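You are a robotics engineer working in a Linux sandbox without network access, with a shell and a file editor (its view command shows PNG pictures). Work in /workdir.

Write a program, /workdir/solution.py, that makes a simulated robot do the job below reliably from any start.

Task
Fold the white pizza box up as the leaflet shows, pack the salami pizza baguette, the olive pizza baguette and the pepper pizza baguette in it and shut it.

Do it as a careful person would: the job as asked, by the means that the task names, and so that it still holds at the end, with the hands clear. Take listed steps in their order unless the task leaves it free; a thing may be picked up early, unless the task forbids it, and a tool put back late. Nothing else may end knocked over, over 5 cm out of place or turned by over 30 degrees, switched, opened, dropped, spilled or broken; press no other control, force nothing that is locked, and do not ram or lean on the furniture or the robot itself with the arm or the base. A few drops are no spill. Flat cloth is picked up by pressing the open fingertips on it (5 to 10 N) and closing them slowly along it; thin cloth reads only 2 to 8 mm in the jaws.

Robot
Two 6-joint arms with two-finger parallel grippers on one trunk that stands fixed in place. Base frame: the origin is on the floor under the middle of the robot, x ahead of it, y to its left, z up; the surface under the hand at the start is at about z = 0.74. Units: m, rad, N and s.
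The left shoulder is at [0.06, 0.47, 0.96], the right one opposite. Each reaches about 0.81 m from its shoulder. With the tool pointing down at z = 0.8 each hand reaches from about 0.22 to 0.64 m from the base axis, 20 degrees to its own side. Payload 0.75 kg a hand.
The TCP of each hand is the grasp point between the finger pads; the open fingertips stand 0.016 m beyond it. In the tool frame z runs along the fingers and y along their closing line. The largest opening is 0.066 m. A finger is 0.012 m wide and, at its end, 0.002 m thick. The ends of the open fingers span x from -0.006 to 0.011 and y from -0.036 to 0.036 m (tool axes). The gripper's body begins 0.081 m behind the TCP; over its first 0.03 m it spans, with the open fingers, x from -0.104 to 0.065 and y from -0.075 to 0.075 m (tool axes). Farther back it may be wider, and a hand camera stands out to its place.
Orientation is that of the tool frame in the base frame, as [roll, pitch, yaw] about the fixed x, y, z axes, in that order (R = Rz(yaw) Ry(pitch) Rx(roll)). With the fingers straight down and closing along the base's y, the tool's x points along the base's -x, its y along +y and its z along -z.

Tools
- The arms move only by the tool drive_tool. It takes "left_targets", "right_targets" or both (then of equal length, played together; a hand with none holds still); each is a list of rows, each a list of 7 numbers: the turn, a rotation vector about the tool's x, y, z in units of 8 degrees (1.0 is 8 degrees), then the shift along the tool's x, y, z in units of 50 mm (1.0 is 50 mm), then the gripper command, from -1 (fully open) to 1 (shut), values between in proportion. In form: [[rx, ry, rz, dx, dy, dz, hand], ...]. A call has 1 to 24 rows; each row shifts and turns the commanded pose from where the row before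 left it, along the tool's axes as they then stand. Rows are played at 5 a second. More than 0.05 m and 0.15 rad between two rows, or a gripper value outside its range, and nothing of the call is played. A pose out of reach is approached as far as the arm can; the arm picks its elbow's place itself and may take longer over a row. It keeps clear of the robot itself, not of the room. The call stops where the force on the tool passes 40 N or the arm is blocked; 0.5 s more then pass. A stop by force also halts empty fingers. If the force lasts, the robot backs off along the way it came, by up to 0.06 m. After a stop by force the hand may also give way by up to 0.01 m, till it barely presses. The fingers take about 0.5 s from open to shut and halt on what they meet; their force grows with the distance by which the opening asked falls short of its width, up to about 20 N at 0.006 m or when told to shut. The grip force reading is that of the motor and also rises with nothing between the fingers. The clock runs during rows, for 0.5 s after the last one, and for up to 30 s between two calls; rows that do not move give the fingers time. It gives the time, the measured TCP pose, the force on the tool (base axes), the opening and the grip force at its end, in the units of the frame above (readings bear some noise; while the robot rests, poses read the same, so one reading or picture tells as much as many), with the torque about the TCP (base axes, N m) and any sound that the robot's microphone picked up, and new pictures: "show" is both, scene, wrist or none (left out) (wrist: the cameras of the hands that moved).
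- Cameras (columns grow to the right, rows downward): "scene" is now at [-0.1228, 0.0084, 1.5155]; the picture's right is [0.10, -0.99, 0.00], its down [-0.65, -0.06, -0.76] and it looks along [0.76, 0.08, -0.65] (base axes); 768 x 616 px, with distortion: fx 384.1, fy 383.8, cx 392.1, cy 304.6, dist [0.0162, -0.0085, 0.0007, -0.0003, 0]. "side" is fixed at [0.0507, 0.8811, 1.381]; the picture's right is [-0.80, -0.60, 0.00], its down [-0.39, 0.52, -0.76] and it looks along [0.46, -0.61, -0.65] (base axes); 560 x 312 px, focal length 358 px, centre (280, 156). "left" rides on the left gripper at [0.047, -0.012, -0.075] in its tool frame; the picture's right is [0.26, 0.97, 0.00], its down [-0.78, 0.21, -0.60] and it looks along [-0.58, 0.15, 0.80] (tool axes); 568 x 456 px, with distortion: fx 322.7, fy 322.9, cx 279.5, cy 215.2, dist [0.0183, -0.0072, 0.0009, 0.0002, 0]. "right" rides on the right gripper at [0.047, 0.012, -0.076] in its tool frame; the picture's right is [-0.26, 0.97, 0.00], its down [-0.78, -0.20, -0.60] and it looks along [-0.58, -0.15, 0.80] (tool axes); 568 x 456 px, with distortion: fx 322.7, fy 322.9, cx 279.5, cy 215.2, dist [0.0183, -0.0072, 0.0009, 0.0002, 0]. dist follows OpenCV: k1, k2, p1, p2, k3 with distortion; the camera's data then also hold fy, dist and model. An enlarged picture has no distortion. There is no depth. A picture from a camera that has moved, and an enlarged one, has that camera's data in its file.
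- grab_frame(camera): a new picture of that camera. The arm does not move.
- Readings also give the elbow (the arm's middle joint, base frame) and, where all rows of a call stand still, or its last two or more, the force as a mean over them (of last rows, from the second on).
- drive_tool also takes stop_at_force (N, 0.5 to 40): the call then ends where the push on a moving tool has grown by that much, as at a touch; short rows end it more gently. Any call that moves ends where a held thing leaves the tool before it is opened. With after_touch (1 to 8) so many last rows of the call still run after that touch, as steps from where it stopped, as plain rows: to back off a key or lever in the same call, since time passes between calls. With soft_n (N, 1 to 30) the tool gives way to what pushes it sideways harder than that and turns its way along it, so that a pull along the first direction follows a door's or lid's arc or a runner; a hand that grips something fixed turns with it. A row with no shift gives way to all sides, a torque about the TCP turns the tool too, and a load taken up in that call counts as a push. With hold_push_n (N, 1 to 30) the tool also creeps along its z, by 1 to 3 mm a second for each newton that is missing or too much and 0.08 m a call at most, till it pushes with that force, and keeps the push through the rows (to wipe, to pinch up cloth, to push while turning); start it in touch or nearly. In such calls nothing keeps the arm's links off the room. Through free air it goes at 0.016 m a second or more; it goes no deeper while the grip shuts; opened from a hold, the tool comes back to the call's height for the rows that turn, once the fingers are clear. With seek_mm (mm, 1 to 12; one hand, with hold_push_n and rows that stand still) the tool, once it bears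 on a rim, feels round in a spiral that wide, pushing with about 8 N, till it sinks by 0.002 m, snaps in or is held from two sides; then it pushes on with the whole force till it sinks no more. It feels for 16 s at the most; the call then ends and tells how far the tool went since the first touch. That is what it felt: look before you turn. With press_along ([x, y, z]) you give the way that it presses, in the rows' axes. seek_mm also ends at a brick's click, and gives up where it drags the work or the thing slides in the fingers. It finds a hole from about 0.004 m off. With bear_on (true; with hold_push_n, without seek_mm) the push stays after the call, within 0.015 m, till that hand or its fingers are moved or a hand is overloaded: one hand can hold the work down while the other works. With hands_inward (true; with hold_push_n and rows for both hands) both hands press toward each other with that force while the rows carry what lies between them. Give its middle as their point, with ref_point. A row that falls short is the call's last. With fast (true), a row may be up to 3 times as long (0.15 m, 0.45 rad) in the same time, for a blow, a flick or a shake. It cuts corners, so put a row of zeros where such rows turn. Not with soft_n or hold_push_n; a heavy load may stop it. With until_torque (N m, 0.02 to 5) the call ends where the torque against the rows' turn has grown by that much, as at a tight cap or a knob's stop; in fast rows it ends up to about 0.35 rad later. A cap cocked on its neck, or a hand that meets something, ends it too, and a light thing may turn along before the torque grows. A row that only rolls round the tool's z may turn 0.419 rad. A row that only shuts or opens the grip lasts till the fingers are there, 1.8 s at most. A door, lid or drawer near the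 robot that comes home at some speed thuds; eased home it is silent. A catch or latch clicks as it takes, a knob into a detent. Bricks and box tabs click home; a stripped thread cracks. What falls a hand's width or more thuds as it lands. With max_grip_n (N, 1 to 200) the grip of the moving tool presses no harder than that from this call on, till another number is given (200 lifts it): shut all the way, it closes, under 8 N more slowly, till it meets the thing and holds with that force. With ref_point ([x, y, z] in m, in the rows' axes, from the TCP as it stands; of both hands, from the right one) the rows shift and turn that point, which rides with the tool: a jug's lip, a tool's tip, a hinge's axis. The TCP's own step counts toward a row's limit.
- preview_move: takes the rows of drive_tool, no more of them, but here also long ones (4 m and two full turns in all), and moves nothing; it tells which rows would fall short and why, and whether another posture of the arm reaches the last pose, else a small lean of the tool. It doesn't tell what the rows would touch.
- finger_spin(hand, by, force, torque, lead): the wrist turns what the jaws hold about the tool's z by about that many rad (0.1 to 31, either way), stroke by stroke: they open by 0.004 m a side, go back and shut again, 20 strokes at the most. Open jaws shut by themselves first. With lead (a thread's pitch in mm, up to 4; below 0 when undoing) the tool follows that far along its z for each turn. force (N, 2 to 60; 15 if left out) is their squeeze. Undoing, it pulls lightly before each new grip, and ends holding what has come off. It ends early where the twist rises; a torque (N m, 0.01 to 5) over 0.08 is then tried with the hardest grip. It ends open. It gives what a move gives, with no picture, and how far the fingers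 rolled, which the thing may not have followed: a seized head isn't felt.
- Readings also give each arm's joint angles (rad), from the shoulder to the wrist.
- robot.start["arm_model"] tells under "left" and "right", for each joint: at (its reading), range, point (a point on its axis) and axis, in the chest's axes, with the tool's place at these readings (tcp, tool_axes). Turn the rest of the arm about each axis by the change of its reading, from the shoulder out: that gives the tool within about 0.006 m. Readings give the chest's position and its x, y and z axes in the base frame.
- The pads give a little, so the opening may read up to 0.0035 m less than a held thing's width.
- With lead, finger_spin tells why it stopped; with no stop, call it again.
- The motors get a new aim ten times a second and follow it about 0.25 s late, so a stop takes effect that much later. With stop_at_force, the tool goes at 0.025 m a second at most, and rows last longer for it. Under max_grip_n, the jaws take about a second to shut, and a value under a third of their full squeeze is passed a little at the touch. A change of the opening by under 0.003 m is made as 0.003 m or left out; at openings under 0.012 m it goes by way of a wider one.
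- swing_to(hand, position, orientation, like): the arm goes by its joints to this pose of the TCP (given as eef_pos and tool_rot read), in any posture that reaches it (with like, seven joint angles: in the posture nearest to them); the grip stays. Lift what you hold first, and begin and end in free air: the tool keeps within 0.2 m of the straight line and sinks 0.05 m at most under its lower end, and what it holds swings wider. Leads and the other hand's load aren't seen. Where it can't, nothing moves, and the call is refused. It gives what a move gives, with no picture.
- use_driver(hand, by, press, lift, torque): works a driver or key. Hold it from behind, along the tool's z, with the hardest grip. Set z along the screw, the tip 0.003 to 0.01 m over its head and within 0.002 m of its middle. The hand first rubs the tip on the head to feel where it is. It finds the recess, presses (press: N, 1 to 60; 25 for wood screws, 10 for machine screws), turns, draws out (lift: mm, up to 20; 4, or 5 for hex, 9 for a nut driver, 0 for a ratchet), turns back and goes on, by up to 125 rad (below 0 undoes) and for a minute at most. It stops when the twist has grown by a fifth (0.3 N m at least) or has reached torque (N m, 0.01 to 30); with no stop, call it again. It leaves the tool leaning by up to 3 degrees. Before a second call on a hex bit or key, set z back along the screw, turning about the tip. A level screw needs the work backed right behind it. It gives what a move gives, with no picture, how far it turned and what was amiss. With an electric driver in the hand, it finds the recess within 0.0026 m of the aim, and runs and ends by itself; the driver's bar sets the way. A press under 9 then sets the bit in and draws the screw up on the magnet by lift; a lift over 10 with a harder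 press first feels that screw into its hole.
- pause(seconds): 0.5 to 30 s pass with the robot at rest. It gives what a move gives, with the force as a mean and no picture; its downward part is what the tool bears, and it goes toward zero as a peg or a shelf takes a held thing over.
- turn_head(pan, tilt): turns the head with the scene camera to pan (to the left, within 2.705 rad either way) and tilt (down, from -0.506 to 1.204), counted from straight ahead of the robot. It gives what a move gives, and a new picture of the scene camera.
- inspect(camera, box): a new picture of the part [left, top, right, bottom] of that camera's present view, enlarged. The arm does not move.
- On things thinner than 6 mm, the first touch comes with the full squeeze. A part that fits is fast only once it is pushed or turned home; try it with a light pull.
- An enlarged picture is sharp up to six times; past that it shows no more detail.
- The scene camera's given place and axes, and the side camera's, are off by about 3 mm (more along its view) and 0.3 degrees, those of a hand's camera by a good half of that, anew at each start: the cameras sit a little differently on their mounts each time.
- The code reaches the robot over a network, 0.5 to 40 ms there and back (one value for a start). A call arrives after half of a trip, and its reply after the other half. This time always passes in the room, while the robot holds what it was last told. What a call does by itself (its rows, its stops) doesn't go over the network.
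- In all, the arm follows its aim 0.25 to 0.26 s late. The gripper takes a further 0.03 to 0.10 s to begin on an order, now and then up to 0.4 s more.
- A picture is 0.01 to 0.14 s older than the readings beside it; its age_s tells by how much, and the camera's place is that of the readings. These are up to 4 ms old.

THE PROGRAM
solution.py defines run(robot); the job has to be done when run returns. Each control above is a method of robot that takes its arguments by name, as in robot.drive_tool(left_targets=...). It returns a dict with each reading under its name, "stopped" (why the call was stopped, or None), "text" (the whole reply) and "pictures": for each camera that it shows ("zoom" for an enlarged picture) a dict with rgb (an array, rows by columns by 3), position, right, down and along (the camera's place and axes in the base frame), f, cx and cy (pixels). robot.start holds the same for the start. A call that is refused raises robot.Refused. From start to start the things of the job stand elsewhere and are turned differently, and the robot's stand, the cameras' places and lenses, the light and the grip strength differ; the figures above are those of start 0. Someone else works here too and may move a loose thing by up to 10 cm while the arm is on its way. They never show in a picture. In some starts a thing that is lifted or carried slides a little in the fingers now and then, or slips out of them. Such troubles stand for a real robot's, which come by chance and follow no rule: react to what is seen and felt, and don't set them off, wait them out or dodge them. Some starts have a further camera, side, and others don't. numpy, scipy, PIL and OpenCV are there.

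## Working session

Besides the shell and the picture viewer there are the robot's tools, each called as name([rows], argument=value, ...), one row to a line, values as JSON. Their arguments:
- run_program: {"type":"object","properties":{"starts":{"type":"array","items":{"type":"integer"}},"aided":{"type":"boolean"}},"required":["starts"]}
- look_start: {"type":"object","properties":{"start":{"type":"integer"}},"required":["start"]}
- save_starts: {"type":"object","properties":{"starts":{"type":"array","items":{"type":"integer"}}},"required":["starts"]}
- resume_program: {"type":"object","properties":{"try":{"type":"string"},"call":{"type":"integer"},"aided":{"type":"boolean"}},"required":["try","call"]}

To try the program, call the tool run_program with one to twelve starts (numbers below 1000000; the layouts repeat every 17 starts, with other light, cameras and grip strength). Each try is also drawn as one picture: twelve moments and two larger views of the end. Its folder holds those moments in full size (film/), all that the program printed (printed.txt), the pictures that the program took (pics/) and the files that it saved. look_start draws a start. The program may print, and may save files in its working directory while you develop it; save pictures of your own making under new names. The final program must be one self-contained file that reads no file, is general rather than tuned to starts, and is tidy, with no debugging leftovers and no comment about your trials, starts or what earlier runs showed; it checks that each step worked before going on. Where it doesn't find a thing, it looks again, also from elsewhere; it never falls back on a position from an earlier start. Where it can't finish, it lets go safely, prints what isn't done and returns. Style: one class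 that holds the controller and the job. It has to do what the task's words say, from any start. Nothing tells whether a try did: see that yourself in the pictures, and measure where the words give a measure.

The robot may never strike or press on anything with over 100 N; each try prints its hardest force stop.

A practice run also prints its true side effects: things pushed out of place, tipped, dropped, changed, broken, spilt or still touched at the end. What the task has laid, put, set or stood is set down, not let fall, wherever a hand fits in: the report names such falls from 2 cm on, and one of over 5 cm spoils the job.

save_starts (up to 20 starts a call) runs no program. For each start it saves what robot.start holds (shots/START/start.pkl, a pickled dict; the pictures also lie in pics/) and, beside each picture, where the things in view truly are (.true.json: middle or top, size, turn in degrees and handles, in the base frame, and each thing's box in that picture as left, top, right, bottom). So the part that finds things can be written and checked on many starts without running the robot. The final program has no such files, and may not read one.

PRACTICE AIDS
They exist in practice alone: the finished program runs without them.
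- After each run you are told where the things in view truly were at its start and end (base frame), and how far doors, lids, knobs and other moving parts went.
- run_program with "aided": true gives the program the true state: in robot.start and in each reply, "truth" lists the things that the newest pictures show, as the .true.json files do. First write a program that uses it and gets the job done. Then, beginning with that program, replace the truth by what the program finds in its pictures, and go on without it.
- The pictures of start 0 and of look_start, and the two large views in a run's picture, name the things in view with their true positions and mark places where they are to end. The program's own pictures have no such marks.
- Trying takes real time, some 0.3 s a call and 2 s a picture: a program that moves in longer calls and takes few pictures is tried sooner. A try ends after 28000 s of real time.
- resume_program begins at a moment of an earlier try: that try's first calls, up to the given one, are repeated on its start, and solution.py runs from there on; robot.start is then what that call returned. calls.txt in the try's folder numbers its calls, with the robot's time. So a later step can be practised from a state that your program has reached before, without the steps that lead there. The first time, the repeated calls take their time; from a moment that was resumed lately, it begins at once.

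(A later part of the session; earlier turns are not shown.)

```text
truly, parts that move: white pizza box left side turns from 90 (shut) to 0 (open) degrees: 0 at the start, 0 to 139.4 on the way, 89.3 at the end; white pizza box left back ear turns from 90 (shut) to 0 (open) degrees: 0 at the start, -7.7 to 150.2 on the way, 90.1 at the end; white pizza box back wall turns from 90 (shut) to 0 (open) degrees: -0 at the start, -0.2 to 90.5 on the way, 90.5 at the end; white pizza box left front ear turns from 90 (shut) to 0 (open) degrees: -0 at the start, -7.4 to 151.7 on the way, 89.6 at the end; white pizza box front wall turns from 90 (shut) to 0 (open) degrees: -0 at the start, -0.7 to 90.6 on the way, 89.4 at the end; white pizza box wall top turns from 90 (shut) to 0 (open) degrees: -0 at the start, -0.1 to 97.4 on the way, 88.5 at the end; white pizza box right side turns from 90 (shut) to 0 (open) degrees: 0 at the start, 0 to 142.1 on the way, 89.3 at the end; white pizza box inner wall turns from 90 (shut) to 0 (open) degrees: 0 at the start, 0 to 109.9 on the way, 90.7 at the end
The box is folded, packed and shut.

start 65: the program ran to its end; ended at 886 s after 333 calls; force stops 1, the hardest at 40 N; side effects: none; picture: runs/075_start65/film.png
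truly, at the start (base frame, m): white pizza box middle [0.447, 0.131, 0.741], turned -8.0 degrees; salami pizza baguette middle [0.441, -0.216, 0.754], turned -86.0 degrees; white pizza box inside top [0.448, 0.133, 0.743], turned -8.0 degrees; olive pizza baguette middle [0.521, -0.216, 0.754], turned -88.0 degrees; pepper pizza baguette middle [0.601, -0.216, 0.754], turned -90.0 degrees; white pizza box left side middle [0.318, 0.151, 0.741], turned to 0.0 degrees (shut 90.0, open 0.0); white pizza box left front ear middle [0.298, 0.019, 0.741], turned to -0.0 degrees (shut 90.0, open 0.0); white pizza box inner wall middle [0.42, -0.053, 0.741], turned to 0.0 degrees (shut 90.0, open 0.0); white pizza box front wall middle [0.428, 0.001, 0.741], turned to -0.0 degrees (shut 90.0, open 0.0); baking tray middle [0.521, -0.216, 0.746], turned -88.0 degrees; white pizza box wall top middle [0.424, -0.026, 0.741], turned to -0.0 degrees (shut 90.0, open 0.0); white pizza box left back ear middle [0.337, 0.28, 0.741], turned to 0.0 degrees (shut 90.0, open 0.0); white pizza box back wall middle [0.467, 0.261, 0.741], turned to -0.0 degrees (shut 90.0, open 0.0); white pizza box right front ear middle [0.557, -0.019, 0.741], turned to -0.0 degrees (shut 90.0, open 0.0); white pizza box right side middle [0.577, 0.112, 0.741], turned to 0.0 degrees (shut 90.0, open 0.0); white pizza box right back ear middle [0.596, 0.241, 0.741], turned to 0.0 degrees (shut 90.0, open 0.0)
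truly, at the end (base frame, m): white pizza box middle [0.374, -0.469, 0.821], turned -11.0 degrees; salami pizza baguette middle [0.441, -0.216, 0.754], turned -86.0 degrees; white pizza box inside top [0.374, -0.468, 0.823], turned -11.0 degrees; olive pizza baguette middle [0.521, -0.216, 0.754], turned -88.0 degrees; pepper pizza baguette middle [0.601, -0.216, 0.754], turned -90.0 degrees; white pizza box wall top middle [0.354, -0.569, 0.875], turned to 81.0 degrees (shut 90.0, open 0.0); white pizza box front wall middle [0.353, -0.573, 0.85], turned to 89.5 degrees (shut 90.0, open 0.0); white pizza box inner wall middle [0.355, -0.566, 0.851], turned to 98.0 degrees (shut 90.0, open 0.0); white pizza box left front ear middle [0.278, -0.555, 0.849], turned to 89.6 degrees (shut 90.0, open 0.0); white pizza box right front ear middle [0.43, -0.585, 0.852], turned to 89.6 degrees (shut 90.0, open 0.0); white pizza box left side middle [0.269, -0.448, 0.844], turned to 88.8 degrees (shut 90.0, open 0.0); white pizza box right side middle [0.479, -0.489, 0.848], turned to 88.9 degrees (shut 90.0, open 0.0); white pizza box left back ear middle [0.316, -0.349, 0.841], turned to 84.3 degrees (shut 90.0, open 0.0); blue t-shirt middle [0.479, -0.505, 0.772], its own corners (two of the hem, then the upper outer ends) [[0.409, -0.49, 0.746], [0.485, -0.472, 0.746], [0.506, -0.593, 0.745], [0.429, -0.422, 0.747]], the middle of its top edge [0.583, -0.546, 0.746], 19% lying open; white pizza box right back ear middle [0.472, -0.38, 0.844], turned to 84.1 degrees (shut 90.0, open 0.0); white tub middle [0.481, -0.505, 0.777], turned -90.0 degrees
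truly, parts that move: white pizza box left side turns from 90 (shut) to 0 (open) degrees: 0 at the start, 0 to 142.2 on the way, 88.8 at the end; white pizza box left front ear turns from 90 (shut) to 0 (open) degrees: -0 at the start, -13.2 to 143.3 on the way, 89.6 at the end; white pizza box inner wall turns from 90 (shut) to 0 (open) degrees: 0 at the start, 0 to 110.6 on the way, 98 at the end; white pizza box front wall turns from 90 (shut) to 0 (open) degrees: -0 at the start, -0.1 to 90.6 on the way, 89.5 at the end; white pizza box wall top turns from 90 (shut) to 0 (open) degrees: -0 at the start, -0.1 to 97.4 on the way, 81 at the end; white pizza box left back ear turns from 90 (shut) to 0 (open) degrees: 0 at the start, -13.5 to 150.4 on the way, 84.3 at the end; white pizza box back wall turns from 90 (shut) to 0 (open) degrees: -0 at the start, -0.3 to 13.8 on the way, 1 at the end; white pizza box right front ear turns from 90 (shut) to 0 (open) degrees: -0 at the start, -17.4 to 132.6 on the way, 89.6 at the end
Trying to lock the front wall: the arm was stopped: stopped in row 5 (right hand): the force on the tool passed its limit at 40 N (the readings are from after the stop); the commanded pose is now the measured one.
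Stopped: the box is not to be found. Not done: lock the front wall, raise the lid, fold the near wing in, fold the far wing in, fold the flap in, let go of the box, pack the salami baguette, pack the olive baguette, pack the pepper baguette, put the tray back, shut the lid.

start 66: the program ran to its end; ended at 1510 s after 638 calls; force stops 0; side effects: none; picture: runs/075_start66/film.png
truly, at the start (base frame, m): white pizza box middle [0.499, 0.267, 0.741], turned -2.0 degrees; salami pizza baguette middle [0.464, -0.073, 0.754], turned -85.0 degrees; white pizza box inside top [0.499, 0.268, 0.743], turned -2.0 degrees; olive pizza baguette middle [0.544, -0.071, 0.754], turned -87.0 degrees; pepper pizza baguette middle [0.624, -0.07, 0.754], turned -89.0 degrees; white pizza box left side middle [0.367, 0.272, 0.741], turned to 0.0 degrees (shut 90.0, open 0.0); white pizza box left front ear middle [0.362, 0.139, 0.741], turned to -0.0 degrees (shut 90.0, open 0.0); white pizza box left back ear middle [0.373, 0.402, 0.741], turned to 0.0 degrees (shut 90.0, open 0.0); white pizza box front wall middle [0.493, 0.135, 0.741], turned to -0.0 degrees (shut 90.0, open 0.0); white pizza box wall top middle [0.492, 0.107, 0.741], turned to -0.0 degrees (shut 90.0, open 0.0); white pizza box inner wall middle [0.491, 0.08, 0.741], turned to 0.0 degrees (shut 90.0, open 0.0); white pizza box back wall middle [0.504, 0.398, 0.741], turned to -0.0 degrees (shut 90.0, open 0.0); blue t-shirt middle [0.49, -0.345, 0.779], its own corners (two of the hem, then the upper outer ends) [[0.409, -0.34, 0.746], [0.485, -0.322, 0.745], [0.506, -0.443, 0.745], [0.429, -0.272, 0.747]], the middle of its top edge [0.582, -0.398, 0.746], 17% lying open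; white tub middle [0.481, -0.355, 0.777], turned -90.0 degrees; white pizza box right side middle [0.63, 0.261, 0.741], turned to 0.0 degrees (shut 90.0, open 0.0); white pizza box right front ear middle [0.624, 0.129, 0.741], turned to -0.0 degrees (shut 90.0, open 0.0)
truly, at the end (base frame, m): white pizza box middle [0.412, 0.175, 0.741], turned 0.0 degrees; salami pizza baguette middle [0.471, 0.169, 0.753], turned -94.0 degrees; white pizza box inside top [0.412, 0.177, 0.743], turned 0.0 degrees; olive pizza baguette middle [0.419, 0.165, 0.753], turned -97.0 degrees; pepper pizza baguette middle [0.356, 0.173, 0.753], turned -88.0 degrees; blue t-shirt middle [0.49, -0.345, 0.779], its own corners (two of the hem, then the upper outer ends) [[0.409, -0.34, 0.746], [0.485, -0.322, 0.745], [0.506, -0.443, 0.745], [0.429, -0.272, 0.747]], the middle of its top edge [0.582, -0.398, 0.746], 17% lying open; white tub middle [0.481, -0.355, 0.777], turned -90.0 degrees; white pizza box left back ear middle [0.332, 0.278, 0.766], turned to 90.3 degrees (shut 90.0, open 0.0)
truly, parts that move: white pizza box left side turns from 90 (shut) to 0 (open) degrees: 0 at the start, 0 to 141.9 on the way, 89.3 at the end; white pizza box left front ear turns from 90 (shut) to 0 (open) degrees: -0 at the start, -12.6 to 150.1 on the way, 89.6 at the end; white pizza box left back ear turns from 90 (shut) to 0 (open) degrees: 0 at the start, -12.9 to 149.2 on the way, 90.3 at the end; white pizza box front wall turns from 90 (shut) to 0 (open) degrees: -0 at the start, -0 to 90.7 on the way, 89.4 at the end; white pizza box wall top turns from 90 (shut) to 0 (open) degrees: -0 at the start, -0.1 to 97.3 on the way, 86.6 at the end; white pizza box inner wall turns from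 90 (shut) to 0 (open) degrees: 0 at the start, 0 to 111.6 on the way, 92.6 at the end; white pizza box back wall turns from 90 (shut) to 0 (open) degrees: -0 at the start, -1.1 to 90.5 on the way, 90.5 at the end; white pizza box right side turns from 90 (shut) to 0 (open) degrees: 0 at the start, 0 to 142.9 on the way, 89.3 at the end
The box is folded, packed and shut.

start 67: the program ran to its end; ended at 1504 s after 596 calls; force stops 0; side effects: baking tray was pushed out of place; picture: runs/075_start67/film.png
truly, at the start (base frame, m): white pizza box middle [0.447, 0.169, 0.741], turned -2.0 degrees; salami pizza baguette middle [0.464, -0.155, 0.754], turned -95.0 degrees; white pizza box inside top [0.447, 0.171, 0.743], turned -2.0 degrees; olive pizza baguette middle [0.543, -0.168, 0.754], turned -97.0 degrees; pepper pizza baguette middle [0.622, -0.181, 0.754], turned -99.0 degrees; white pizza box left side middle [0.316, 0.172, 0.741], turned to 0.0 degrees (shut 90.0, open 0.0); white pizza box left front ear middle [0.312, 0.04, 0.741], turned to -0.0 degrees (shut 90.0, open 0.0); white pizza box front wall middle [0.443, 0.038, 0.741], turned to -0.0 degrees (shut 90.0, open 0.0); white pizza box left back ear middle [0.32, 0.303, 0.741], turned to 0.0 degrees (shut 90.0, open 0.0); white pizza box wall top middle [0.443, 0.01, 0.741], turned to -0.0 degrees (shut 90.0, open 0.0); white pizza box inner wall middle [0.442, -0.018, 0.741], turned to 0.0 degrees (shut 90.0, open 0.0); white pizza box back wall middle [0.451, 0.3, 0.741], turned to -0.0 degrees (shut 90.0, open 0.0); white pizza box right side middle [0.578, 0.165, 0.741], turned to 0.0 degrees (shut 90.0, open 0.0); white pizza box right front ear middle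 [0.574, 0.033, 0.741], turned to -0.0 degrees (shut 90.0, open 0.0); white pizza box left lid wing middle [0.333, 0.433, 0.741], turned to 0.0 degrees (shut 90.0, open 0.0); baking tray middle [0.543, -0.168, 0.746], turned -97.0 degrees
truly, at the end (base frame, m): white pizza box middle [0.381, 0.109, 0.741], turned 6.0 degrees; salami pizza baguette middle [0.445, 0.117, 0.753], turned -75.0 degrees; white pizza box inside top [0.381, 0.111, 0.743], turned 6.0 degrees; olive pizza baguette middle [0.381, 0.112, 0.753], turned -84.0 degrees; pepper pizza baguette middle [0.512, -0.171, 0.754], turned -103.0 degrees; white pizza box lid flap middle [0.351, 0.377, 0.935], turned to 84.2 degrees (shut 90.0, open 0.0); white pizza box lid middle [0.357, 0.322, 0.845], turned to 12.5 degrees (shut 90.0, open 0.0); blue t-shirt middle [0.49, -0.445, 0.779], its own corners (two of the hem, then the upper outer ends) [[0.409, -0.44, 0.746], [0.485, -0.422, 0.745], [0.506, -0.543, 0.745], [0.429, -0.372, 0.747]], the middle of its top edge [0.582, -0.498, 0.746], 17% lying open; white pizza box left lid wing middle [0.256, 0.299, 0.861], turned to 86.0 degrees (shut 90.0, open 0.0); white tub middle [0.481, -0.455, 0.777], turned -90.0 degrees; white pizza box right lid wing middle [0.462, 0.322, 0.861], turned to 83.1 degrees (shut 90.0, open 0.0); green shorts middle [0.477, 0.817, 0.777], its own corners (two of the hem, then the upper outer ends) [[0.425, 0.826, 0.745], [0.43, 0.709, 0.745], [0.538, 0.694, 0.747], [0.565, 0.844, 0.747]], the middle of its top edge [0.493, 0.739, 0.745], 18% lying open; red tub middle [0.476, 0.808, 0.777], turned -90.0 degrees
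truly, parts that move: white pizza box left side turns from 90 (shut) to 0 (open) degrees: 0 at the start, 0 to 140.7 on the way, 91.5 at the end; white pizza box left front ear turns from 90 (shut) to 0 (open) degrees: -0 at the start, -10.1 to 151.7 on the way, 89.6 at the end; white pizza box front wall turns from 90 (shut) to 0 (open) degrees: -0 at the start, -0.4 to 90.6 on the way, 89.4 at the end; white pizza box left back ear turns from 90 (shut) to 0 (open) degrees: 0 at the start, -10.4 to 150.4 on the way, 89.6 at the end; white pizza box wall top turns from 90 (shut) to 0 (open) degrees: -0 at the start, -0.1 to 97.2 on the way, 87.4 at the end; white pizza box inner wall turns from 90 (shut) to 0 (open) degrees: 0 at the start, 0 to 109.5 on the way, 91.8 at the end; white pizza box back wall turns from 90 (shut) to 0 (open) degrees: -0 at the start, -0.4 to 90.5 on the way, 35.3 at the end; white pizza box right side turns from 90 (shut) to 0 (open) degrees: 0 at the start, 0 to 143.5 on the way, 89 at the end
Trying to pack the salami baguette: the salami baguette is out of reach.
Trying to pack the olive baguette: the olive baguette is not to be seen.
Trying to pack the olive baguette: the olive baguette is not to be seen.
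Trying to pack the olive baguette: the olive baguette is not to be seen.
Trying to pack the olive baguette: the olive baguette is not to be seen.
Trying to pack the olive baguette: the olive baguette is not to be seen.
Stopped: could not pack the olive baguette. Not done: pack the olive baguette, pack the pepper baguette, put the tray back, shut the lid.

start 68: the program ran to its end; ended at 1470 s after 594 calls; force stops 0; side effects: baguette olive broken; baking tray was pushed out of place; picture: runs/075_start68/film.png
truly, at the start (base frame, m): white pizza box middle [0.511, 0.233, 0.741], turned 8.0 degrees; salami pizza baguette middle [0.472, -0.099, 0.754], turned -87.0 degrees; white pizza box inside top [0.51, 0.234, 0.743], turned 8.0 degrees; olive pizza baguette middle [0.552, -0.1, 0.754], turned -89.0 degrees; pepper pizza baguette middle [0.633, -0.101, 0.754], turned -91.0 degrees; white pizza box left side middle [0.381, 0.215, 0.741], turned to 0.0 degrees (shut 90.0, open 0.0); white pizza box left front ear middle [0.399, 0.084, 0.741], turned to -0.0 degrees (shut 90.0, open 0.0); white pizza box left back ear middle [0.363, 0.344, 0.741], turned to 0.0 degrees (shut 90.0, open 0.0); baking tray middle [0.552, -0.1, 0.746], turned -89.0 degrees; white pizza box front wall middle [0.529, 0.103, 0.741], turned to -0.0 degrees (shut 90.0, open 0.0); white pizza box wall top middle [0.532, 0.075, 0.741], turned to -0.0 degrees (shut 90.0, open 0.0); white pizza box back wall middle [0.493, 0.363, 0.741], turned to -0.0 degrees (shut 90.0, open 0.0); white pizza box inner wall middle [0.536, 0.048, 0.741], turned to 0.0 degrees (shut 90.0, open 0.0); white pizza box right side middle [0.64, 0.251, 0.741], turned to 0.0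 degrees (shut 90.0, open 0.0); white pizza box left lid wing middle [0.355, 0.474, 0.741], turned to 0.0 degrees (shut 90.0, open 0.0); blue t-shirt middle [0.54, -0.395, 0.779], its own corners (two of the hem, then the upper outer ends) [[0.459, -0.39, 0.746], [0.535, -0.372, 0.745], [0.557, -0.493, 0.745], [0.479, -0.322, 0.747]], the middle of its top edge [0.632, -0.448, 0.746], 17% lying open
truly, at the end (base frame, m): white pizza box middle [0.45, 0.224, 0.741], turned 7.0 degrees; salami pizza baguette middle [0.499, 0.226, 0.753], turned -82.0 degrees; white pizza box inside top [0.45, 0.226, 0.743], turned 7.0 degrees; olive pizza baguette middle [0.442, 0.223, 0.75], turned -79.0 degrees; pepper pizza baguette middle [0.401, 0.22, 0.76], turned -79.0 degrees; white pizza box lid flap middle [0.419, 0.483, 0.939], turned to 84.2 degrees (shut 90.0, open 0.0); white pizza box left lid wing middle [0.324, 0.409, 0.86], turned to 86.0 degrees (shut 90.0, open 0.0); white pizza box lid middle [0.425, 0.435, 0.846], turned to 21.0 degrees (shut 90.0, open 0.0); white pizza box right lid wing middle [0.529, 0.434, 0.86], turned to 85.9 degrees (shut 90.0, open 0.0); blue t-shirt middle [0.54, -0.395, 0.779], its own corners (two of the hem, then the upper outer ends) [[0.459, -0.39, 0.746], [0.535, -0.372, 0.745], [0.557, -0.493, 0.745], [0.479, -0.322, 0.747]], the middle of its top edge [0.632, -0.448, 0.746], 17% lying open; white pizza box left back ear middle [0.36, 0.318, 0.766], turned to 88.6 degrees (shut 90.0, open 0.0); white tub middle [0.531, -0.405, 0.777], turned -90.0 degrees; white pizza box back wall middle [0.435, 0.351, 0.754], turned to 30.4 degrees (shut 90.0, open 0.0); green shorts middle [0.526, 0.868, 0.777], its own corners (two of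 the hem, then the upper outer ends) [[0.474, 0.877, 0.745], [0.479, 0.759, 0.745], [0.588, 0.745, 0.747], [0.614, 0.894, 0.747]], the middle of its top edge [0.543, 0.79, 0.745], 18% lying open
truly, parts that move: white pizza box left side turns from 90 (shut) to 0 (open) degrees: 0 at the start, 0 to 141.2 on the way, 90.8 at the end; white pizza box left front ear turns from 90 (shut) to 0 (open) degrees: -0 at the start, -11.1 to 149.1 on the way, 89.6 at the end; white pizza box left back ear turns from 90 (shut) to 0 (open) degrees: 0 at the start, -11.4 to 150.3 on the way, 88.6 at the end; white pizza box front wall turns from 90 (shut) to 0 (open) degrees: -0 at the start, -0.4 to 90.6 on the way, 89.4 at the end; white pizza box wall top turns from 90 (shut) to 0 (open) degrees: -0 at the start, -0.1 to 97.4 on the way, 88.7 at the end; white pizza box back wall turns from 90 (shut) to 0 (open) degrees: -0 at the start, -0.1 to 76.6 on the way, 30.4 at the end; white pizza box inner wall turns from 90 (shut) to 0 (open) degrees: 0 at the start, 0 to 110.5 on the way, 90.4 at the end; white pizza box right side turns from 90 (shut) to 0 (open) degrees: 0 at the start, 0 to 142.5 on the way, 89.1 at the end
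Trying to pack the pepper baguette: the left arm doesn't reach.
Trying to pack the pepper baguette: the left arm doesn't reach.
Trying to pack the pepper baguette: the pepper baguette is not to be seen.
Trying to pack the pepper baguette: the pepper baguette is not to be seen.
Trying to pack the pepper baguette: the pepper baguette is not to be seen.
Stopped: could not pack the pepper baguette. Not done: pack the pepper baguette, put the tray back, shut the lid.

start 69: the program ran to its end; ended at 1771 s after 754 calls; force stops 0; side effects: baguette olive broken; picture: runs/075_start69/film.png
truly, at the start (base frame, m): white pizza box middle [0.499, 0.319, 0.741], turned 11.0 degrees; salami pizza baguette middle [0.351, -0.03, 0.754], turned -88.0 degrees; white pizza box inside top [0.499, 0.32, 0.743], turned 11.0 degrees; olive pizza baguette middle [0.431, -0.033, 0.754], turned -90.0 degrees; pepper pizza baguette middle [0.511, -0.035, 0.754], turned -92.0 degrees; baking tray middle [0.431, -0.033, 0.746], turned -90.0 degrees; white pizza box left side middle [0.37, 0.294, 0.741], turned to 0.0 degrees (shut 90.0, open 0.0); white pizza box left front ear middle [0.396, 0.164, 0.741], turned to -0.0 degrees (shut 90.0, open 0.0); white pizza box left back ear middle [0.346, 0.422, 0.741], turned to 0.0 degrees (shut 90.0, open 0.0); white pizza box front wall middle [0.524, 0.19, 0.741], turned to -0.0 degrees (shut 90.0, open 0.0); white pizza box back wall middle [0.474, 0.447, 0.741], turned to -0.0 degrees (shut 90.0, open 0.0); blue t-shirt middle [0.49, -0.295, 0.779], its own corners (two of the hem, then the upper outer ends) [[0.409, -0.29, 0.746], [0.485, -0.272, 0.745], [0.506, -0.393, 0.745], [0.429, -0.222, 0.747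]], the middle of its top edge [0.582, -0.348, 0.746], 17% lying open; white pizza box wall top middle [0.529, 0.162, 0.741], turned to -0.0 degrees (shut 90.0, open 0.0); white pizza box inner wall middle [0.535, 0.135, 0.741], turned to 0.0 degrees (shut 90.0, open 0.0); white tub middle [0.481, -0.305, 0.777], turned -90.0 degrees; white pizza box right side middle [0.628, 0.343, 0.741], turned to 0.0 degrees (shut 90.0, open 0.0)
truly, at the end (base frame, m): white pizza box middle [0.417, 0.208, 0.741], turned 0.0 degrees; salami pizza baguette middle [0.467, 0.202, 0.753], turned -90.0 degrees; white pizza box inside top [0.417, 0.21, 0.743], turned 0.0 degrees; olive pizza baguette middle [0.413, 0.208, 0.75], turned -88.0 degrees; pepper pizza baguette middle [0.364, 0.207, 0.753], turned -87.0 degrees; white pizza box left back ear middle [0.337, 0.312, 0.766], turned to 89.5 degrees (shut 90.0, open 0.0); white pizza box back wall middle [0.416, 0.316, 0.766], turned to 88.5 degrees (shut 90.0, open 0.0)
truly, parts that move: white pizza box left side turns from 90 (shut) to 0 (open) degrees: 0 at the start, 0 to 141.7 on the way, 89.5 at the end; white pizza box left front ear turns from 90 (shut) to 0 (open) degrees: -0 at the start, -12.2 to 159.1 on the way, 89.6 at the end; white pizza box left back ear turns from 90 (shut) to 0 (open) degrees: 0 at the start, -12.5 to 150.5 on the way, 89.5 at the end; white pizza box front wall turns from 90 (shut) to 0 (open) degrees: -0 at the start, -0.2 to 90.7 on the way, 89.4 at the end; white pizza box back wall turns from 90 (shut) to 0 (open) degrees: -0 at the start, -0.4 to 90.5 on the way, 88.5 at the end; white pizza box wall top turns from 90 (shut) to 0 (open) degrees: -0 at the start, -0.1 to 97.2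 on the way, 92.5 at the end; white pizza box inner wall turns from 90 (shut) to 0 (open) degrees: 0 at the start, 0 to 109.9 on the way, 86.6 at the end; white pizza box right side turns from 90 (shut) to 0 (open) degrees: 0 at the start, 0 to 143.8 on the way, 89.5 at the end
The box is folded, packed and shut.

start 70: the program ran to its end; ended at 881 s after 332 calls; force stops 1, the hardest at 40 N; side effects: none; picture: runs/075_start70/film.png
truly, at the start (base frame, m): white pizza box middle [0.461, 0.281, 0.741], turned -3.0 degrees; salami pizza baguette middle [0.536, -0.107, 0.754], turned 87.0 degrees; white pizza box inside top [0.461, 0.283, 0.743], turned -3.0 degrees; olive pizza baguette middle [0.456, -0.097, 0.754], turned 85.0 degrees; pepper pizza baguette middle [0.377, -0.086, 0.754], turned 83.0 degrees; white pizza box back wall middle [0.467, 0.412, 0.741], turned to 0.0 degrees (shut 90.0, open 0.0); white pizza box left side middle [0.33, 0.287, 0.741], turned to 0.0 degrees (shut 90.0, open 0.0); white pizza box right side middle [0.592, 0.275, 0.741], turned to 0.0 degrees (shut 90.0, open 0.0); white pizza box front wall middle [0.455, 0.15, 0.741], turned to -0.0 degrees (shut 90.0, open 0.0); white pizza box left back ear middle [0.336, 0.418, 0.741], turned to 0.0 degrees (shut 90.0, open 0.0); white pizza box right back ear middle [0.598, 0.406, 0.741], turned to 0.0 degrees (shut 90.0, open 0.0); white pizza box wall top middle [0.454, 0.122, 0.741], turned to -0.0 degrees (shut 90.0, open 0.0); white pizza box left front ear middle [0.324, 0.155, 0.741], turned to -0.0 degrees (shut 90.0, open 0.0); white pizza box inner wall middle [0.453, 0.095, 0.741], turned to 0.0 degrees (shut 90.0, open 0.0); white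 pizza box right front ear middle [0.586, 0.143, 0.741], turned to -0.0 degrees (shut 90.0, open 0.0); white pizza box lid middle [0.472, 0.538, 0.741], turned to 0.0 degrees (shut 90.0, open 0.0)
truly, at the end (base frame, m): white pizza box middle [0.625, -0.368, 0.808], turned -28.0 degrees; salami pizza baguette middle [0.536, -0.107, 0.754], turned 87.0 degrees; white pizza box inside top [0.626, -0.367, 0.809], turned -28.0 degrees; olive pizza baguette middle [0.456, -0.097, 0.754], turned 85.0 degrees; pepper pizza baguette middle [0.377, -0.086, 0.754], turned 83.0 degrees; white pizza box left front ear middle [0.522, -0.426, 0.866], turned to 89.6 degrees (shut 90.0, open 0.0); white pizza box wall top middle [0.595, -0.461, 0.869], turned to 80.5 degrees (shut 90.0, open 0.0); white pizza box front wall middle [0.586, -0.464, 0.845], turned to 89.5 degrees (shut 90.0, open 0.0); white pizza box inner wall middle [0.59, -0.458, 0.846], turned to 98.5 degrees (shut 90.0, open 0.0); blue t-shirt middle [0.49, -0.396, 0.776], its own corners (two of the hem, then the upper outer ends) [[0.409, -0.39, 0.746], [0.485, -0.372, 0.745], [0.505, -0.493, 0.745], [0.429, -0.322, 0.747]], the middle of its top edge [0.582, -0.448, 0.746], 17% lying open; white tub middle [0.481, -0.405, 0.777], turned -90.0 degrees; white pizza box left side middle [0.541, -0.32, 0.859], turned to 88.8 degrees (shut 90.0, open 0.0); green shorts middle [0.477, 0.867, 0.777], its own corners (two of the hem, then the upper outer ends) [[0.425, 0.876, 0.745], [0.43, 0.759, 0.745], [0.538, 0.744, 0.747], [0.565, 0.894, 0.747]], the middle of its top edge [0.493, 0.789, 0.745], 18% lying open; red tub middle [0.476, 0.858, 0.777], turned -90.0 degrees; white pizza box right front ear middle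 [0.654, -0.496, 0.825], turned to 89.6 degrees (shut 90.0, open 0.0)
truly, parts that move: white pizza box back wall turns from 90 (shut) to 0 (open) degrees: 0 at the start, -0.7 to 13.2 on the way, 5.4 at the end; white pizza box left side turns from 90 (shut) to 0 (open) degrees: 0 at the start, 0 to 141.7 on the way, 88.8 at the end; white pizza box right side turns from 90 (shut) to 0 (open) degrees: 0 at the start, 0 to 143.4 on the way, 88.8 at the end; white pizza box front wall turns from 90 (shut) to 0 (open) degrees: -0 at the start, -0 to 90.7 on the way, 89.5 at the end; white pizza box left back ear turns from 90 (shut) to 0 (open) degrees: 0 at the start, -12.5 to 150.7 on the way, 84.6 at the end; white pizza box right back ear turns from 90 (shut) to 0 (open) degrees: 0 at the start, -17.5 to 150.9 on the way, 84.1 at the end; white pizza box wall top turns from 90 (shut) to 0 (open) degrees: -0 at the start, -0.2 to 97.2 on the way, 80.5 at the end; white pizza box left front ear turns from 90 (shut) to 0 (open) degrees: -0 at the start, -12.2 to 148.4 on the way, 89.6 at the end
Trying to lock the front wall: the arm was stopped: stopped in row 5 (right hand): the force on the tool passed its limit at 40 N (the readings are from after the stop); the commanded pose is now the measured one.
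Stopped: the box is not to be found. Not done: lock the front wall, raise the lid, fold the near wing in, fold the far wing in, fold the flap in, let go of the box, pack the salami baguette, pack the olive baguette, pack the pepper baguette, put the tray back, shut the lid.

start 71: the program ran to its end; ended at 1582 s after 658 calls; force stops 0; side effects: none; picture: runs/075_start71/film.png
truly, at the start (base frame, m): white pizza box middle [0.459, 0.186, 0.741], turned -13.0 degrees; salami pizza baguette middle [0.436, -0.161, 0.754], turned -95.0 degrees; white pizza box inside top [0.459, 0.187, 0.743], turned -13.0 degrees; olive pizza baguette middle [0.515, -0.174, 0.754], turned -97.0 degrees; pepper pizza baguette middle [0.594, -0.187, 0.754], turned -99.0 degrees; white pizza box left front ear middle [0.302, 0.085, 0.741], turned to -0.0 degrees (shut 90.0, open 0.0); white pizza box front wall middle [0.43, 0.058, 0.741], turned to -0.0 degrees (shut 90.0, open 0.0); white pizza box wall top middle [0.424, 0.03, 0.741], turned to -0.0 degrees (shut 90.0, open 0.0); white pizza box left side middle [0.331, 0.214, 0.741], turned to 0.0 degrees (shut 90.0, open 0.0); white pizza box inner wall middle [0.418, 0.004, 0.741], turned to 0.0 degrees (shut 90.0, open 0.0); baking tray middle [0.515, -0.174, 0.746], turned -97.0 degrees; white pizza box right front ear middle [0.558, 0.028, 0.741], turned to -0.0 degrees (shut 90.0, open 0.0); white pizza box left back ear middle [0.36, 0.342, 0.741], turned to 0.0 degrees (shut 90.0, open 0.0); white pizza box right side middle [0.587, 0.157, 0.741], turned to 0.0 degrees (shut 90.0, open 0.0); white pizza box back wall middle [0.488, 0.314, 0.741], turned to -0.0 degrees (shut 90.0, open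 0.0); blue t-shirt middle [0.49, -0.445, 0.779], its own corners (two of the hem, then the upper outer ends) [[0.409, -0.44, 0.746], [0.485, -0.422, 0.745], [0.506, -0.543, 0.745], [0.429, -0.372, 0.747]], the middle of its top edge [0.582, -0.498, 0.746], 17% lying open
truly, at the end (base frame, m): white pizza box middle [0.422, 0.15, 0.741], turned -1.0 degrees; salami pizza baguette middle [0.473, 0.15, 0.753], turned -87.0 degrees; white pizza box inside top [0.423, 0.151, 0.743], turned -1.0 degrees; olive pizza baguette middle [0.418, 0.151, 0.752], turned -91.0 degrees; pepper pizza baguette middle [0.368, 0.158, 0.753], turned -92.0 degrees; blue t-shirt middle [0.49, -0.445, 0.779], its own corners (two of the hem, then the upper outer ends) [[0.409, -0.44, 0.746], [0.485, -0.422, 0.745], [0.506, -0.543, 0.745], [0.429, -0.372, 0.747]], the middle of its top edge [0.582, -0.498, 0.746], 17% lying open; white tub middle [0.481, -0.455, 0.777], turned -90.0 degrees; green shorts middle [0.477, 0.817, 0.777], its own corners (two of the hem, then the upper outer ends) [[0.425, 0.826, 0.745], [0.43, 0.709, 0.745], [0.538, 0.694, 0.747], [0.565, 0.844, 0.747]], the middle of its top edge [0.493, 0.739, 0.745], 18% lying open; red tub middle [0.476, 0.808, 0.777], turned -90.0 degrees
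truly, parts that move: white pizza box left front ear turns from 90 (shut) to 0 (open) degrees: -0 at the start, -11.9 to 146 on the way, 89.6 at the end; white pizza box front wall turns from 90 (shut) to 0 (open) degrees: -0 at the start, -0.7 to 90.6 on the way, 89.4 at the end; white pizza box wall top turns from 90 (shut) to 0 (open) degrees: -0 at the start, -0.2 to 97.1 on the way, 91.5 at the end; white pizza box left side turns from 90 (shut) to 0 (open) degrees: 0 at the start, 0 to 141.6 on the way, 89.5 at the end; white pizza box inner wall turns from 90 (shut) to 0 (open) degrees: 0 at the start, 0 to 109.4 on the way, 87.6 at the end; white pizza box right front ear turns from 90 (shut) to 0 (open) degrees: -0 at the start, -16.2 to 136.6 on the way, 89.6 at the end; white pizza box left back ear turns from 90 (shut) to 0 (open) degrees: 0 at the start, -12.2 to 149.6 on the way, 89.3 at the end; white pizza box right side turns from 90 (shut) to 0 (open) degrees: 0 at the start, 0 to 143.1 on the way, 89.5 at the end
The box is folded, packed and shut.

start 72: the program ran to its end; ended at 1598 s after 661 calls; force stops 1, the hardest at 45 N; side effects: none; picture: runs/075_start72/film.png
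truly, at the start (base frame, m): white pizza box middle [0.505, 0.224, 0.741], turned -8.0 degrees; salami pizza baguette middle [0.416, -0.107, 0.754], turned -87.0 degrees; white pizza box inside top [0.505, 0.225, 0.743], turned -8.0 degrees; olive pizza baguette middle [0.496, -0.108, 0.754], turned -89.0 degrees; pepper pizza baguette middle [0.576, -0.11, 0.754], turned -91.0 degrees; white pizza box left side middle [0.375, 0.243, 0.741], turned to 0.0 degrees (shut 90.0, open 0.0); white pizza box left front ear middle [0.356, 0.112, 0.741], turned to -0.0 degrees (shut 90.0, open 0.0); white pizza box front wall middle [0.485, 0.094, 0.741], turned to -0.0 degrees (shut 90.0, open 0.0); white pizza box left back ear middle [0.394, 0.372, 0.741], turned to 0.0 degrees (shut 90.0, open 0.0); white pizza box wall top middle [0.481, 0.066, 0.741], turned to -0.0 degrees (shut 90.0, open 0.0); baking tray middle [0.496, -0.108, 0.746], turned -89.0 degrees; white pizza box inner wall middle [0.477, 0.039, 0.741], turned to 0.0 degrees (shut 90.0, open 0.0); white pizza box back wall middle [0.524, 0.354, 0.741], turned to -0.0 degrees (shut 90.0, open 0.0); blue t-shirt middle [0.49, -0.395, 0.779], its own corners (two of the hem, then the upper outer ends) [[0.409, -0.39, 0.746], [0.485, -0.372, 0.745], [0.506, -0.493, 0.745], [0.429, -0.322, 0.747]], the middle of its top edge [0.582, -0.448, 0.746], 17% lying open; white pizza box right side middle [0.634, 0.204, 0.741], turned to 0.0 degrees (shut 90.0, open 0.0); white tub middle [0.481, -0.405, 0.777], turned -90.0 degrees
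truly, at the end (base frame, m): white pizza box middle [0.419, 0.18, 0.741], turned 0.0 degrees; salami pizza baguette middle [0.484, 0.172, 0.753], turned -93.0 degrees; white pizza box inside top [0.419, 0.181, 0.743], turned 0.0 degrees; olive pizza baguette middle [0.433, 0.176, 0.753], turned -91.0 degrees; pepper pizza baguette middle [0.365, 0.181, 0.753], turned -92.0 degrees; blue t-shirt middle [0.49, -0.395, 0.779], its own corners (two of the hem, then the upper outer ends) [[0.409, -0.39, 0.746], [0.485, -0.372, 0.745], [0.506, -0.493, 0.745], [0.429, -0.322, 0.747]], the middle of its top edge [0.582, -0.448, 0.746], 17% lying open; white tub middle [0.481, -0.405, 0.777], turned -90.0 degrees; green shorts middle [0.477, 0.867, 0.777], its own corners (two of the hem, then the upper outer ends) [[0.425, 0.876, 0.745], [0.43, 0.759, 0.745], [0.538, 0.744, 0.747], [0.565, 0.894, 0.747]], the middle of its top edge [0.493, 0.789, 0.745], 18% lying open; red tub middle [0.476, 0.858, 0.777], turned -90.0 degrees; white pizza box left back ear middle [0.339, 0.282, 0.766], turned to 89.5 degrees (shut 90.0, open 0.0); white pizza box back wall middle [0.418, 0.287, 0.766], turned to 88.5 degrees (shut 90.0, open 0.0)
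truly, parts that move: white pizza box left side turns from 90 (shut) to 0 (open) degrees: 0 at the start, -8.3 to 141.9 on the way, 89.2 at the end; white pizza box left front ear turns from 90 (shut) to 0 (open) degrees: -0 at the start, -12.6 to 147.9 on the way, 89.6 at the end; white pizza box front wall turns from 90 (shut) to 0 (open) degrees: -0 at the start, -1 to 90.6 on the way, 89.4 at the end; white pizza box left back ear turns from 90 (shut) to 0 (open) degrees: 0 at the start, -12.9 to 150.3 on the way, 89.5 at the end; white pizza box wall top turns from 90 (shut) to 0 (open) degrees: -0 at the start, -0.2 to 97.3 on the way, 90.7 at the end; white pizza box inner wall turns from 90 (shut) to 0 (open) degrees: 0 at the start, 0 to 110.4 on the way, 88.4 at the end; white pizza box back wall turns from 90 (shut) to 0 (open) degrees: -0 at the start, -2.7 to 90.5 on the way, 88.5 at the end; white pizza box right side turns from 90 (shut) to 0 (open) degrees: 0 at the start, 0 to 142.8 on the way, 89.2 at the end
Trying to raise the near side wall: the arm was stopped: stopped in row 1 (left hand): the force on the tool passed its limit at 45 N (the readings are from after the stop); the commanded pose is now the measured one.
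Trying to lock the front wall: the arm was stopped: out of reach.
The box is folded, packed and shut.

start 73: the program ran to its end; ended at 1578 s after 659 calls; force stops 0; side effects: none; picture: runs/075_start73/film.png
truly, at the start (base frame, m): white pizza box middle [0.474, 0.236, 0.741], turned -10.0 degrees; salami pizza baguette middle [0.466, -0.117, 0.754], turned -88.0 degrees; white pizza box inside top [0.475, 0.238, 0.743], turned -10.0 degrees; olive pizza baguette middle [0.546, -0.12, 0.754], turned -90.0 degrees; pepper pizza baguette middle [0.626, -0.123, 0.754], turned -92.0 degrees; white pizza box left front ear middle [0.322, 0.128, 0.741], turned to -0.0 degrees (shut 90.0, open 0.0); white pizza box left side middle [0.345, 0.259, 0.741], turned to 0.0 degrees (shut 90.0, open 0.0); white pizza box front wall middle [0.452, 0.107, 0.741], turned to -0.0 degrees (shut 90.0, open 0.0); white pizza box wall top middle [0.447, 0.079, 0.741], turned to -0.0 degrees (shut 90.0, open 0.0); white pizza box inner wall middle [0.442, 0.052, 0.741], turned to 0.0 degrees (shut 90.0, open 0.0); white pizza box left back ear middle [0.368, 0.387, 0.741], turned to 0.0 degrees (shut 90.0, open 0.0); white pizza box right front ear middle [0.58, 0.083, 0.741], turned to -0.0 degrees (shut 90.0, open 0.0); blue t-shirt middle [0.49, -0.395, 0.779], its own corners (two of the hem, then the upper outer ends) [[0.409, -0.39, 0.746], [0.485, -0.372, 0.745], [0.506, -0.493, 0.745], [0.429, -0.322, 0.747]], the middle of its top edge [0.582, -0.448, 0.746], 17% lying open; white tub middle [0.481, -0.405, 0.777], turned -90.0 degrees; white pizza box back wall middle [0.497, 0.365, 0.741], turned to -0.0 degrees (shut 90.0, open 0.0);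 white pizza box right side middle [0.604, 0.213, 0.741], turned to 0.0 degrees (shut 90.0, open 0.0)
truly, at the end (base frame, m): white pizza box middle [0.42, 0.17, 0.741], turned -2.0 degrees; salami pizza baguette middle [0.479, 0.158, 0.753], turned -92.0 degrees; white pizza box inside top [0.42, 0.172, 0.743], turned -2.0 degrees; olive pizza baguette middle [0.429, 0.162, 0.753], turned -93.0 degrees; pepper pizza baguette middle [0.364, 0.176, 0.753], turned -92.0 degrees; blue t-shirt middle [0.49, -0.395, 0.779], its own corners (two of the hem, then the upper outer ends) [[0.409, -0.39, 0.746], [0.485, -0.372, 0.745], [0.506, -0.493, 0.745], [0.429, -0.322, 0.747]], the middle of its top edge [0.582, -0.448, 0.746], 17% lying open; white tub middle [0.481, -0.405, 0.777], turned -90.0 degrees; green shorts middle [0.477, 0.867, 0.777], its own corners (two of the hem, then the upper outer ends) [[0.425, 0.876, 0.745], [0.43, 0.759, 0.745], [0.538, 0.744, 0.747], [0.565, 0.894, 0.747]], the middle of its top edge [0.493, 0.789, 0.745], 18% lying open; red tub middle [0.476, 0.858, 0.777], turned -90.0 degrees
truly, parts that move: white pizza box left front ear turns from 90 (shut) to 0 (open) degrees: -0 at the start, -10.8 to 144.3 on the way, 89.6 at the end; white pizza box left side turns from 90 (shut) to 0 (open) degrees: 0 at the start, 0 to 141 on the way, 89.2 at the end; white pizza box front wall turns from 90 (shut) to 0 (open) degrees: -0 at the start, -0.2 to 90.6 on the way, 89.4 at the end; white pizza box wall top turns from 90 (shut) to 0 (open) degrees: -0 at the start, -0.2 to 97 on the way, 88.7 at the end; white pizza box inner wall turns from 90 (shut) to 0 (open) degrees: 0 at the start, 0 to 109.8 on the way, 90.4 at the end;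 white pizza box left back ear turns from 90 (shut) to 0 (open) degrees: 0 at the start, -11.1 to 150.8 on the way, 89.7 at the end; white pizza box right front ear turns from 90 (shut) to 0 (open) degrees: -0 at the start, -16.4 to 134.7 on the way, 89.6 at the end; white pizza box back wall turns from 90 (shut) to 0 (open) degrees: -0 at the start, -0.4 to 89.9 on the way, 89.9 at the end
Trying to pack the olive baguette: the right arm doesn't reach.
The box is folded, packed and shut.
```

```bash
cd /workdir; for s in 65 63 72; do echo "=== $s"; n=$(grep -n "MISS" runs/075_start$s/log.txt | grep -v "near side\|raise_side" | head -1 | cut -d: -f1); sed -n "$((n-13)),$((n))p" runs/075_start$s/log.txt | tr -s ' ' | cut -c1-200; done; grep -h MISS runs/075_start70/log.txt | head -1 | cut -c150-330
```

```text
=== 65
 304 827 . r 1 at [ -65.4 -103.5 56.7] off [ 1.1 -2.7 -8.6] 1.0° w 5.5/6 F [ 3. 9. -1.] 
 305 828 . r 1 at [ -66.1 -103.7 57. ] off [ 0.3 -3. -8.3] 0.8° w 5.4/6 F [ 5. 11. -4.] 
 306 829 . r 1 at [ -67.3 -103.5 58.3] off [-0.8 -2.7 -7. ] 0.9° w 5.4/6 F [ 1. -3. -5.] 
 307 830 . r 6 at [-63.4 -95.7 57.4] off [ 3. 5. 20.1] 1.7° w 4.6/6 F [ -6. -18. 20.] 
 308 832 . l 5 at [ 51.2 -98.3 16.4] off [6.2 5.5 4.1] 1.6° w 10.3/0 F [13. -8. 1.] 
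 309 834 . l 5 at [ 51.6 -96.2 15.2] off [6.6 6.7 2. ] 0.9° w 8.7/0 F [-12. 18. 8.] 
 310 835 text: None ['heard: click, click']
 310 835 . l 5 at [ 51.4 -97.4 14.5] off [6.4 6.3 2.2] 1.5° w 10.4/0 F [16. -9. 1.] 
 311 837 . l 5 at [ 51.5 -96.2 13.9] off [6.5 6.6 0.7] 0.8° w 8.6/0 F [-12. 17. 6.] 
 312 838 . l 3 at [ 51.4 -96.2 13.9] off [6.4 7.5 0.7] 0.8° w 8.6/0 F [-11. 18. 7.] 
 313 839 . r 5 at [ -70.6 -109.9 59.7] off [ -4.1 -9.1 -37.6] 4.1° w 5.5/6 F [ 7. 11. -17.] 
 315 842 text: stopped in row 5 (right hand): the force on the tool passed its limit at 40 N (the readings are from after the stop); the commanded pose is now the measured one ['stopped in row 5 (righ
 315 842 . r 47 at [ -70. -112.6 58.8] off [0. 0. 0.] 0.0° w 7.4/30 F [-0. -1. -3.] 
 315 842 MISS the arm was stopped: stopped in row 5 (right hand): the force on the tool passed its limit at 40 N (the readings are from after the stop); the commanded pose is now the measured one < pl
=== 63
 313 848 . r 4 at [ -65.7 -103.8 60. ] off [ 0.7 -1.9 -5.2] 0.4° w 5.6/6 F [ -4. -11. 8.] 
 314 849 . r 1 at [ -65.7 -103.9 59.9] off [ 0.7 -2.1 -5.4] 0.8° w 5.6/6 F [-1. -6. -1.] 
 315 850 . r 1 at [ -65.7 -103.7 60. ] off [ 0.6 -1.9 -5.3] 0.6° w 5.6/6 F [ 3. 5. -3.] 
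 316 851 . r 1 at [ -66.8 -102.5 61.6] off [-0.4 -0.7 -3.6] 0.3° w 5.6/6 F [ 3. 7. -4.] 
 317 852 . r 6 at [-61.8 -94.2 61. ] off [ 4.6 7.6 23.7] 3.0° w 4.4/6 F [ -7. -18. 26.] 
 318 854 . l 5 at [ 50.7 -99.2 16.4] off [5.7 4.4 4.2] 1.5° w 10.7/0 F [ 12. -12. -0.] 
 319 855 . l 5 at [ 51.1 -96.6 15.1] off [6.1 6.1 1.9] 0.7° w 8.9/0 F [-8. 20. 6.] 
 320 857 text: None ['heard: click, click']
 320 857 . l 5 at [ 51.1 -97.4 14.8] off [6.1 6.2 2.5] 1.8° w 10.4/0 F [ 12. -11. 0.] 
 321 858 . l 5 at [ 51.3 -96.7 13.4] off [6.3 6.1 0.1] 0.7° w 8.9/0 F [-11. 24. 8.] 
 322 860 . l 3 at [ 51.3 -96.8 13.4] off [6.3 6.7 0.2] 0.8° w 8.9/0 F [-12. 22. 8.] 
 323 861 text: None ['right hand out of reach, approached as far as the arm can: row 3 (row 3: the arm would meet the other arm; short by 0.009 m and 0.0 rad)']
 323 861 . r 5 at [ -69.6 -103.7 60.5] off [0. 0. 0.] 0.0° w 5.9/6 F [ 4. 9. -5.] 
 323 861 MISS the arm was stopped: out of reach < play < play < follow < shift < tuck_front < lock_front
=== 72
 331 883 . r 4 at [-70.7 -99.5 57.5] off [-4.2 1.2 -7.7] 0.6° w 5.9/6 F [ -5. -12. 8.] 
 332 884 . r 1 at [ -70.7 -100.1 57.7] off [-4.3 0.7 -7.6] 1.0° w 5.9/6 F [ 1. 13. -2.] 
 333 885 . r 1 at [ -67.3 -103.4 58. ] off [-0.8 -2.7 -7.3] 0.7° w 6.1/6 F [ 2. 14. -5.] 
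 334 886 . r 1 at [ -63.9 -104.9 59.9] off [ 2.5 -4.2 -5.4] 0.8° w 5.9/6 F [ 2. 4. -5.] 
 335 888 . r 6 at [-58.6 -98.4 57.5] off [ 7.8 2.3 20.2] 2.1° w 6.3/6 F [ -7. -15. 18.] 
 336 889 text: None ['heard: click, click']
 336 889 . l 5 at [ 50. -100.2 18.1] off [5. 3.6 5.8] 0.9° w 10.5/0 F [11. -9. 1.] 
 337 891 . l 5 at [ 50.2 -98.4 16.9] off [5.2 4.3 3.6] 0.7° w 8.4/0 F [-10. 15. 7.] 
 338 892 . l 3 at [ 50.2 -98.4 16.9] off [5.2 5.4 3.7] 0.6° w 8.4/0 F [-9. 13. 7.] 
 339 893 . l 3 at [ 50.3 -98.5 16.8] off [5.3 5.3 3.6] 0.7° w 8.4/0 F [-8. 14. 8.] 
 340 894 . r 5 at [ -62.8 -105.7 90.8] off [ 3.6 -5. -6.5] 0.9° w 5.7/6 F [ 0. 2. -5.] 
 342 897 text: None ['right hand out of reach, approached as far as the arm can: row 4 (row 4: the arm would meet the other arm; short by 0.009 m and 0.017 rad)']
 342 897 . r 47 at [-59.3 -95.7 196.7] off [0. 0. 0.] 0.0° w 7.3/30 F [ 2. 6. -4.] 
 342 897 MISS the arm was stopped: out of reach < play < play < travel < park < tuck_front < lock_front
stop); the commanded pose is now the measured one < play < play < travel < park < tuck_front < lock_front
```

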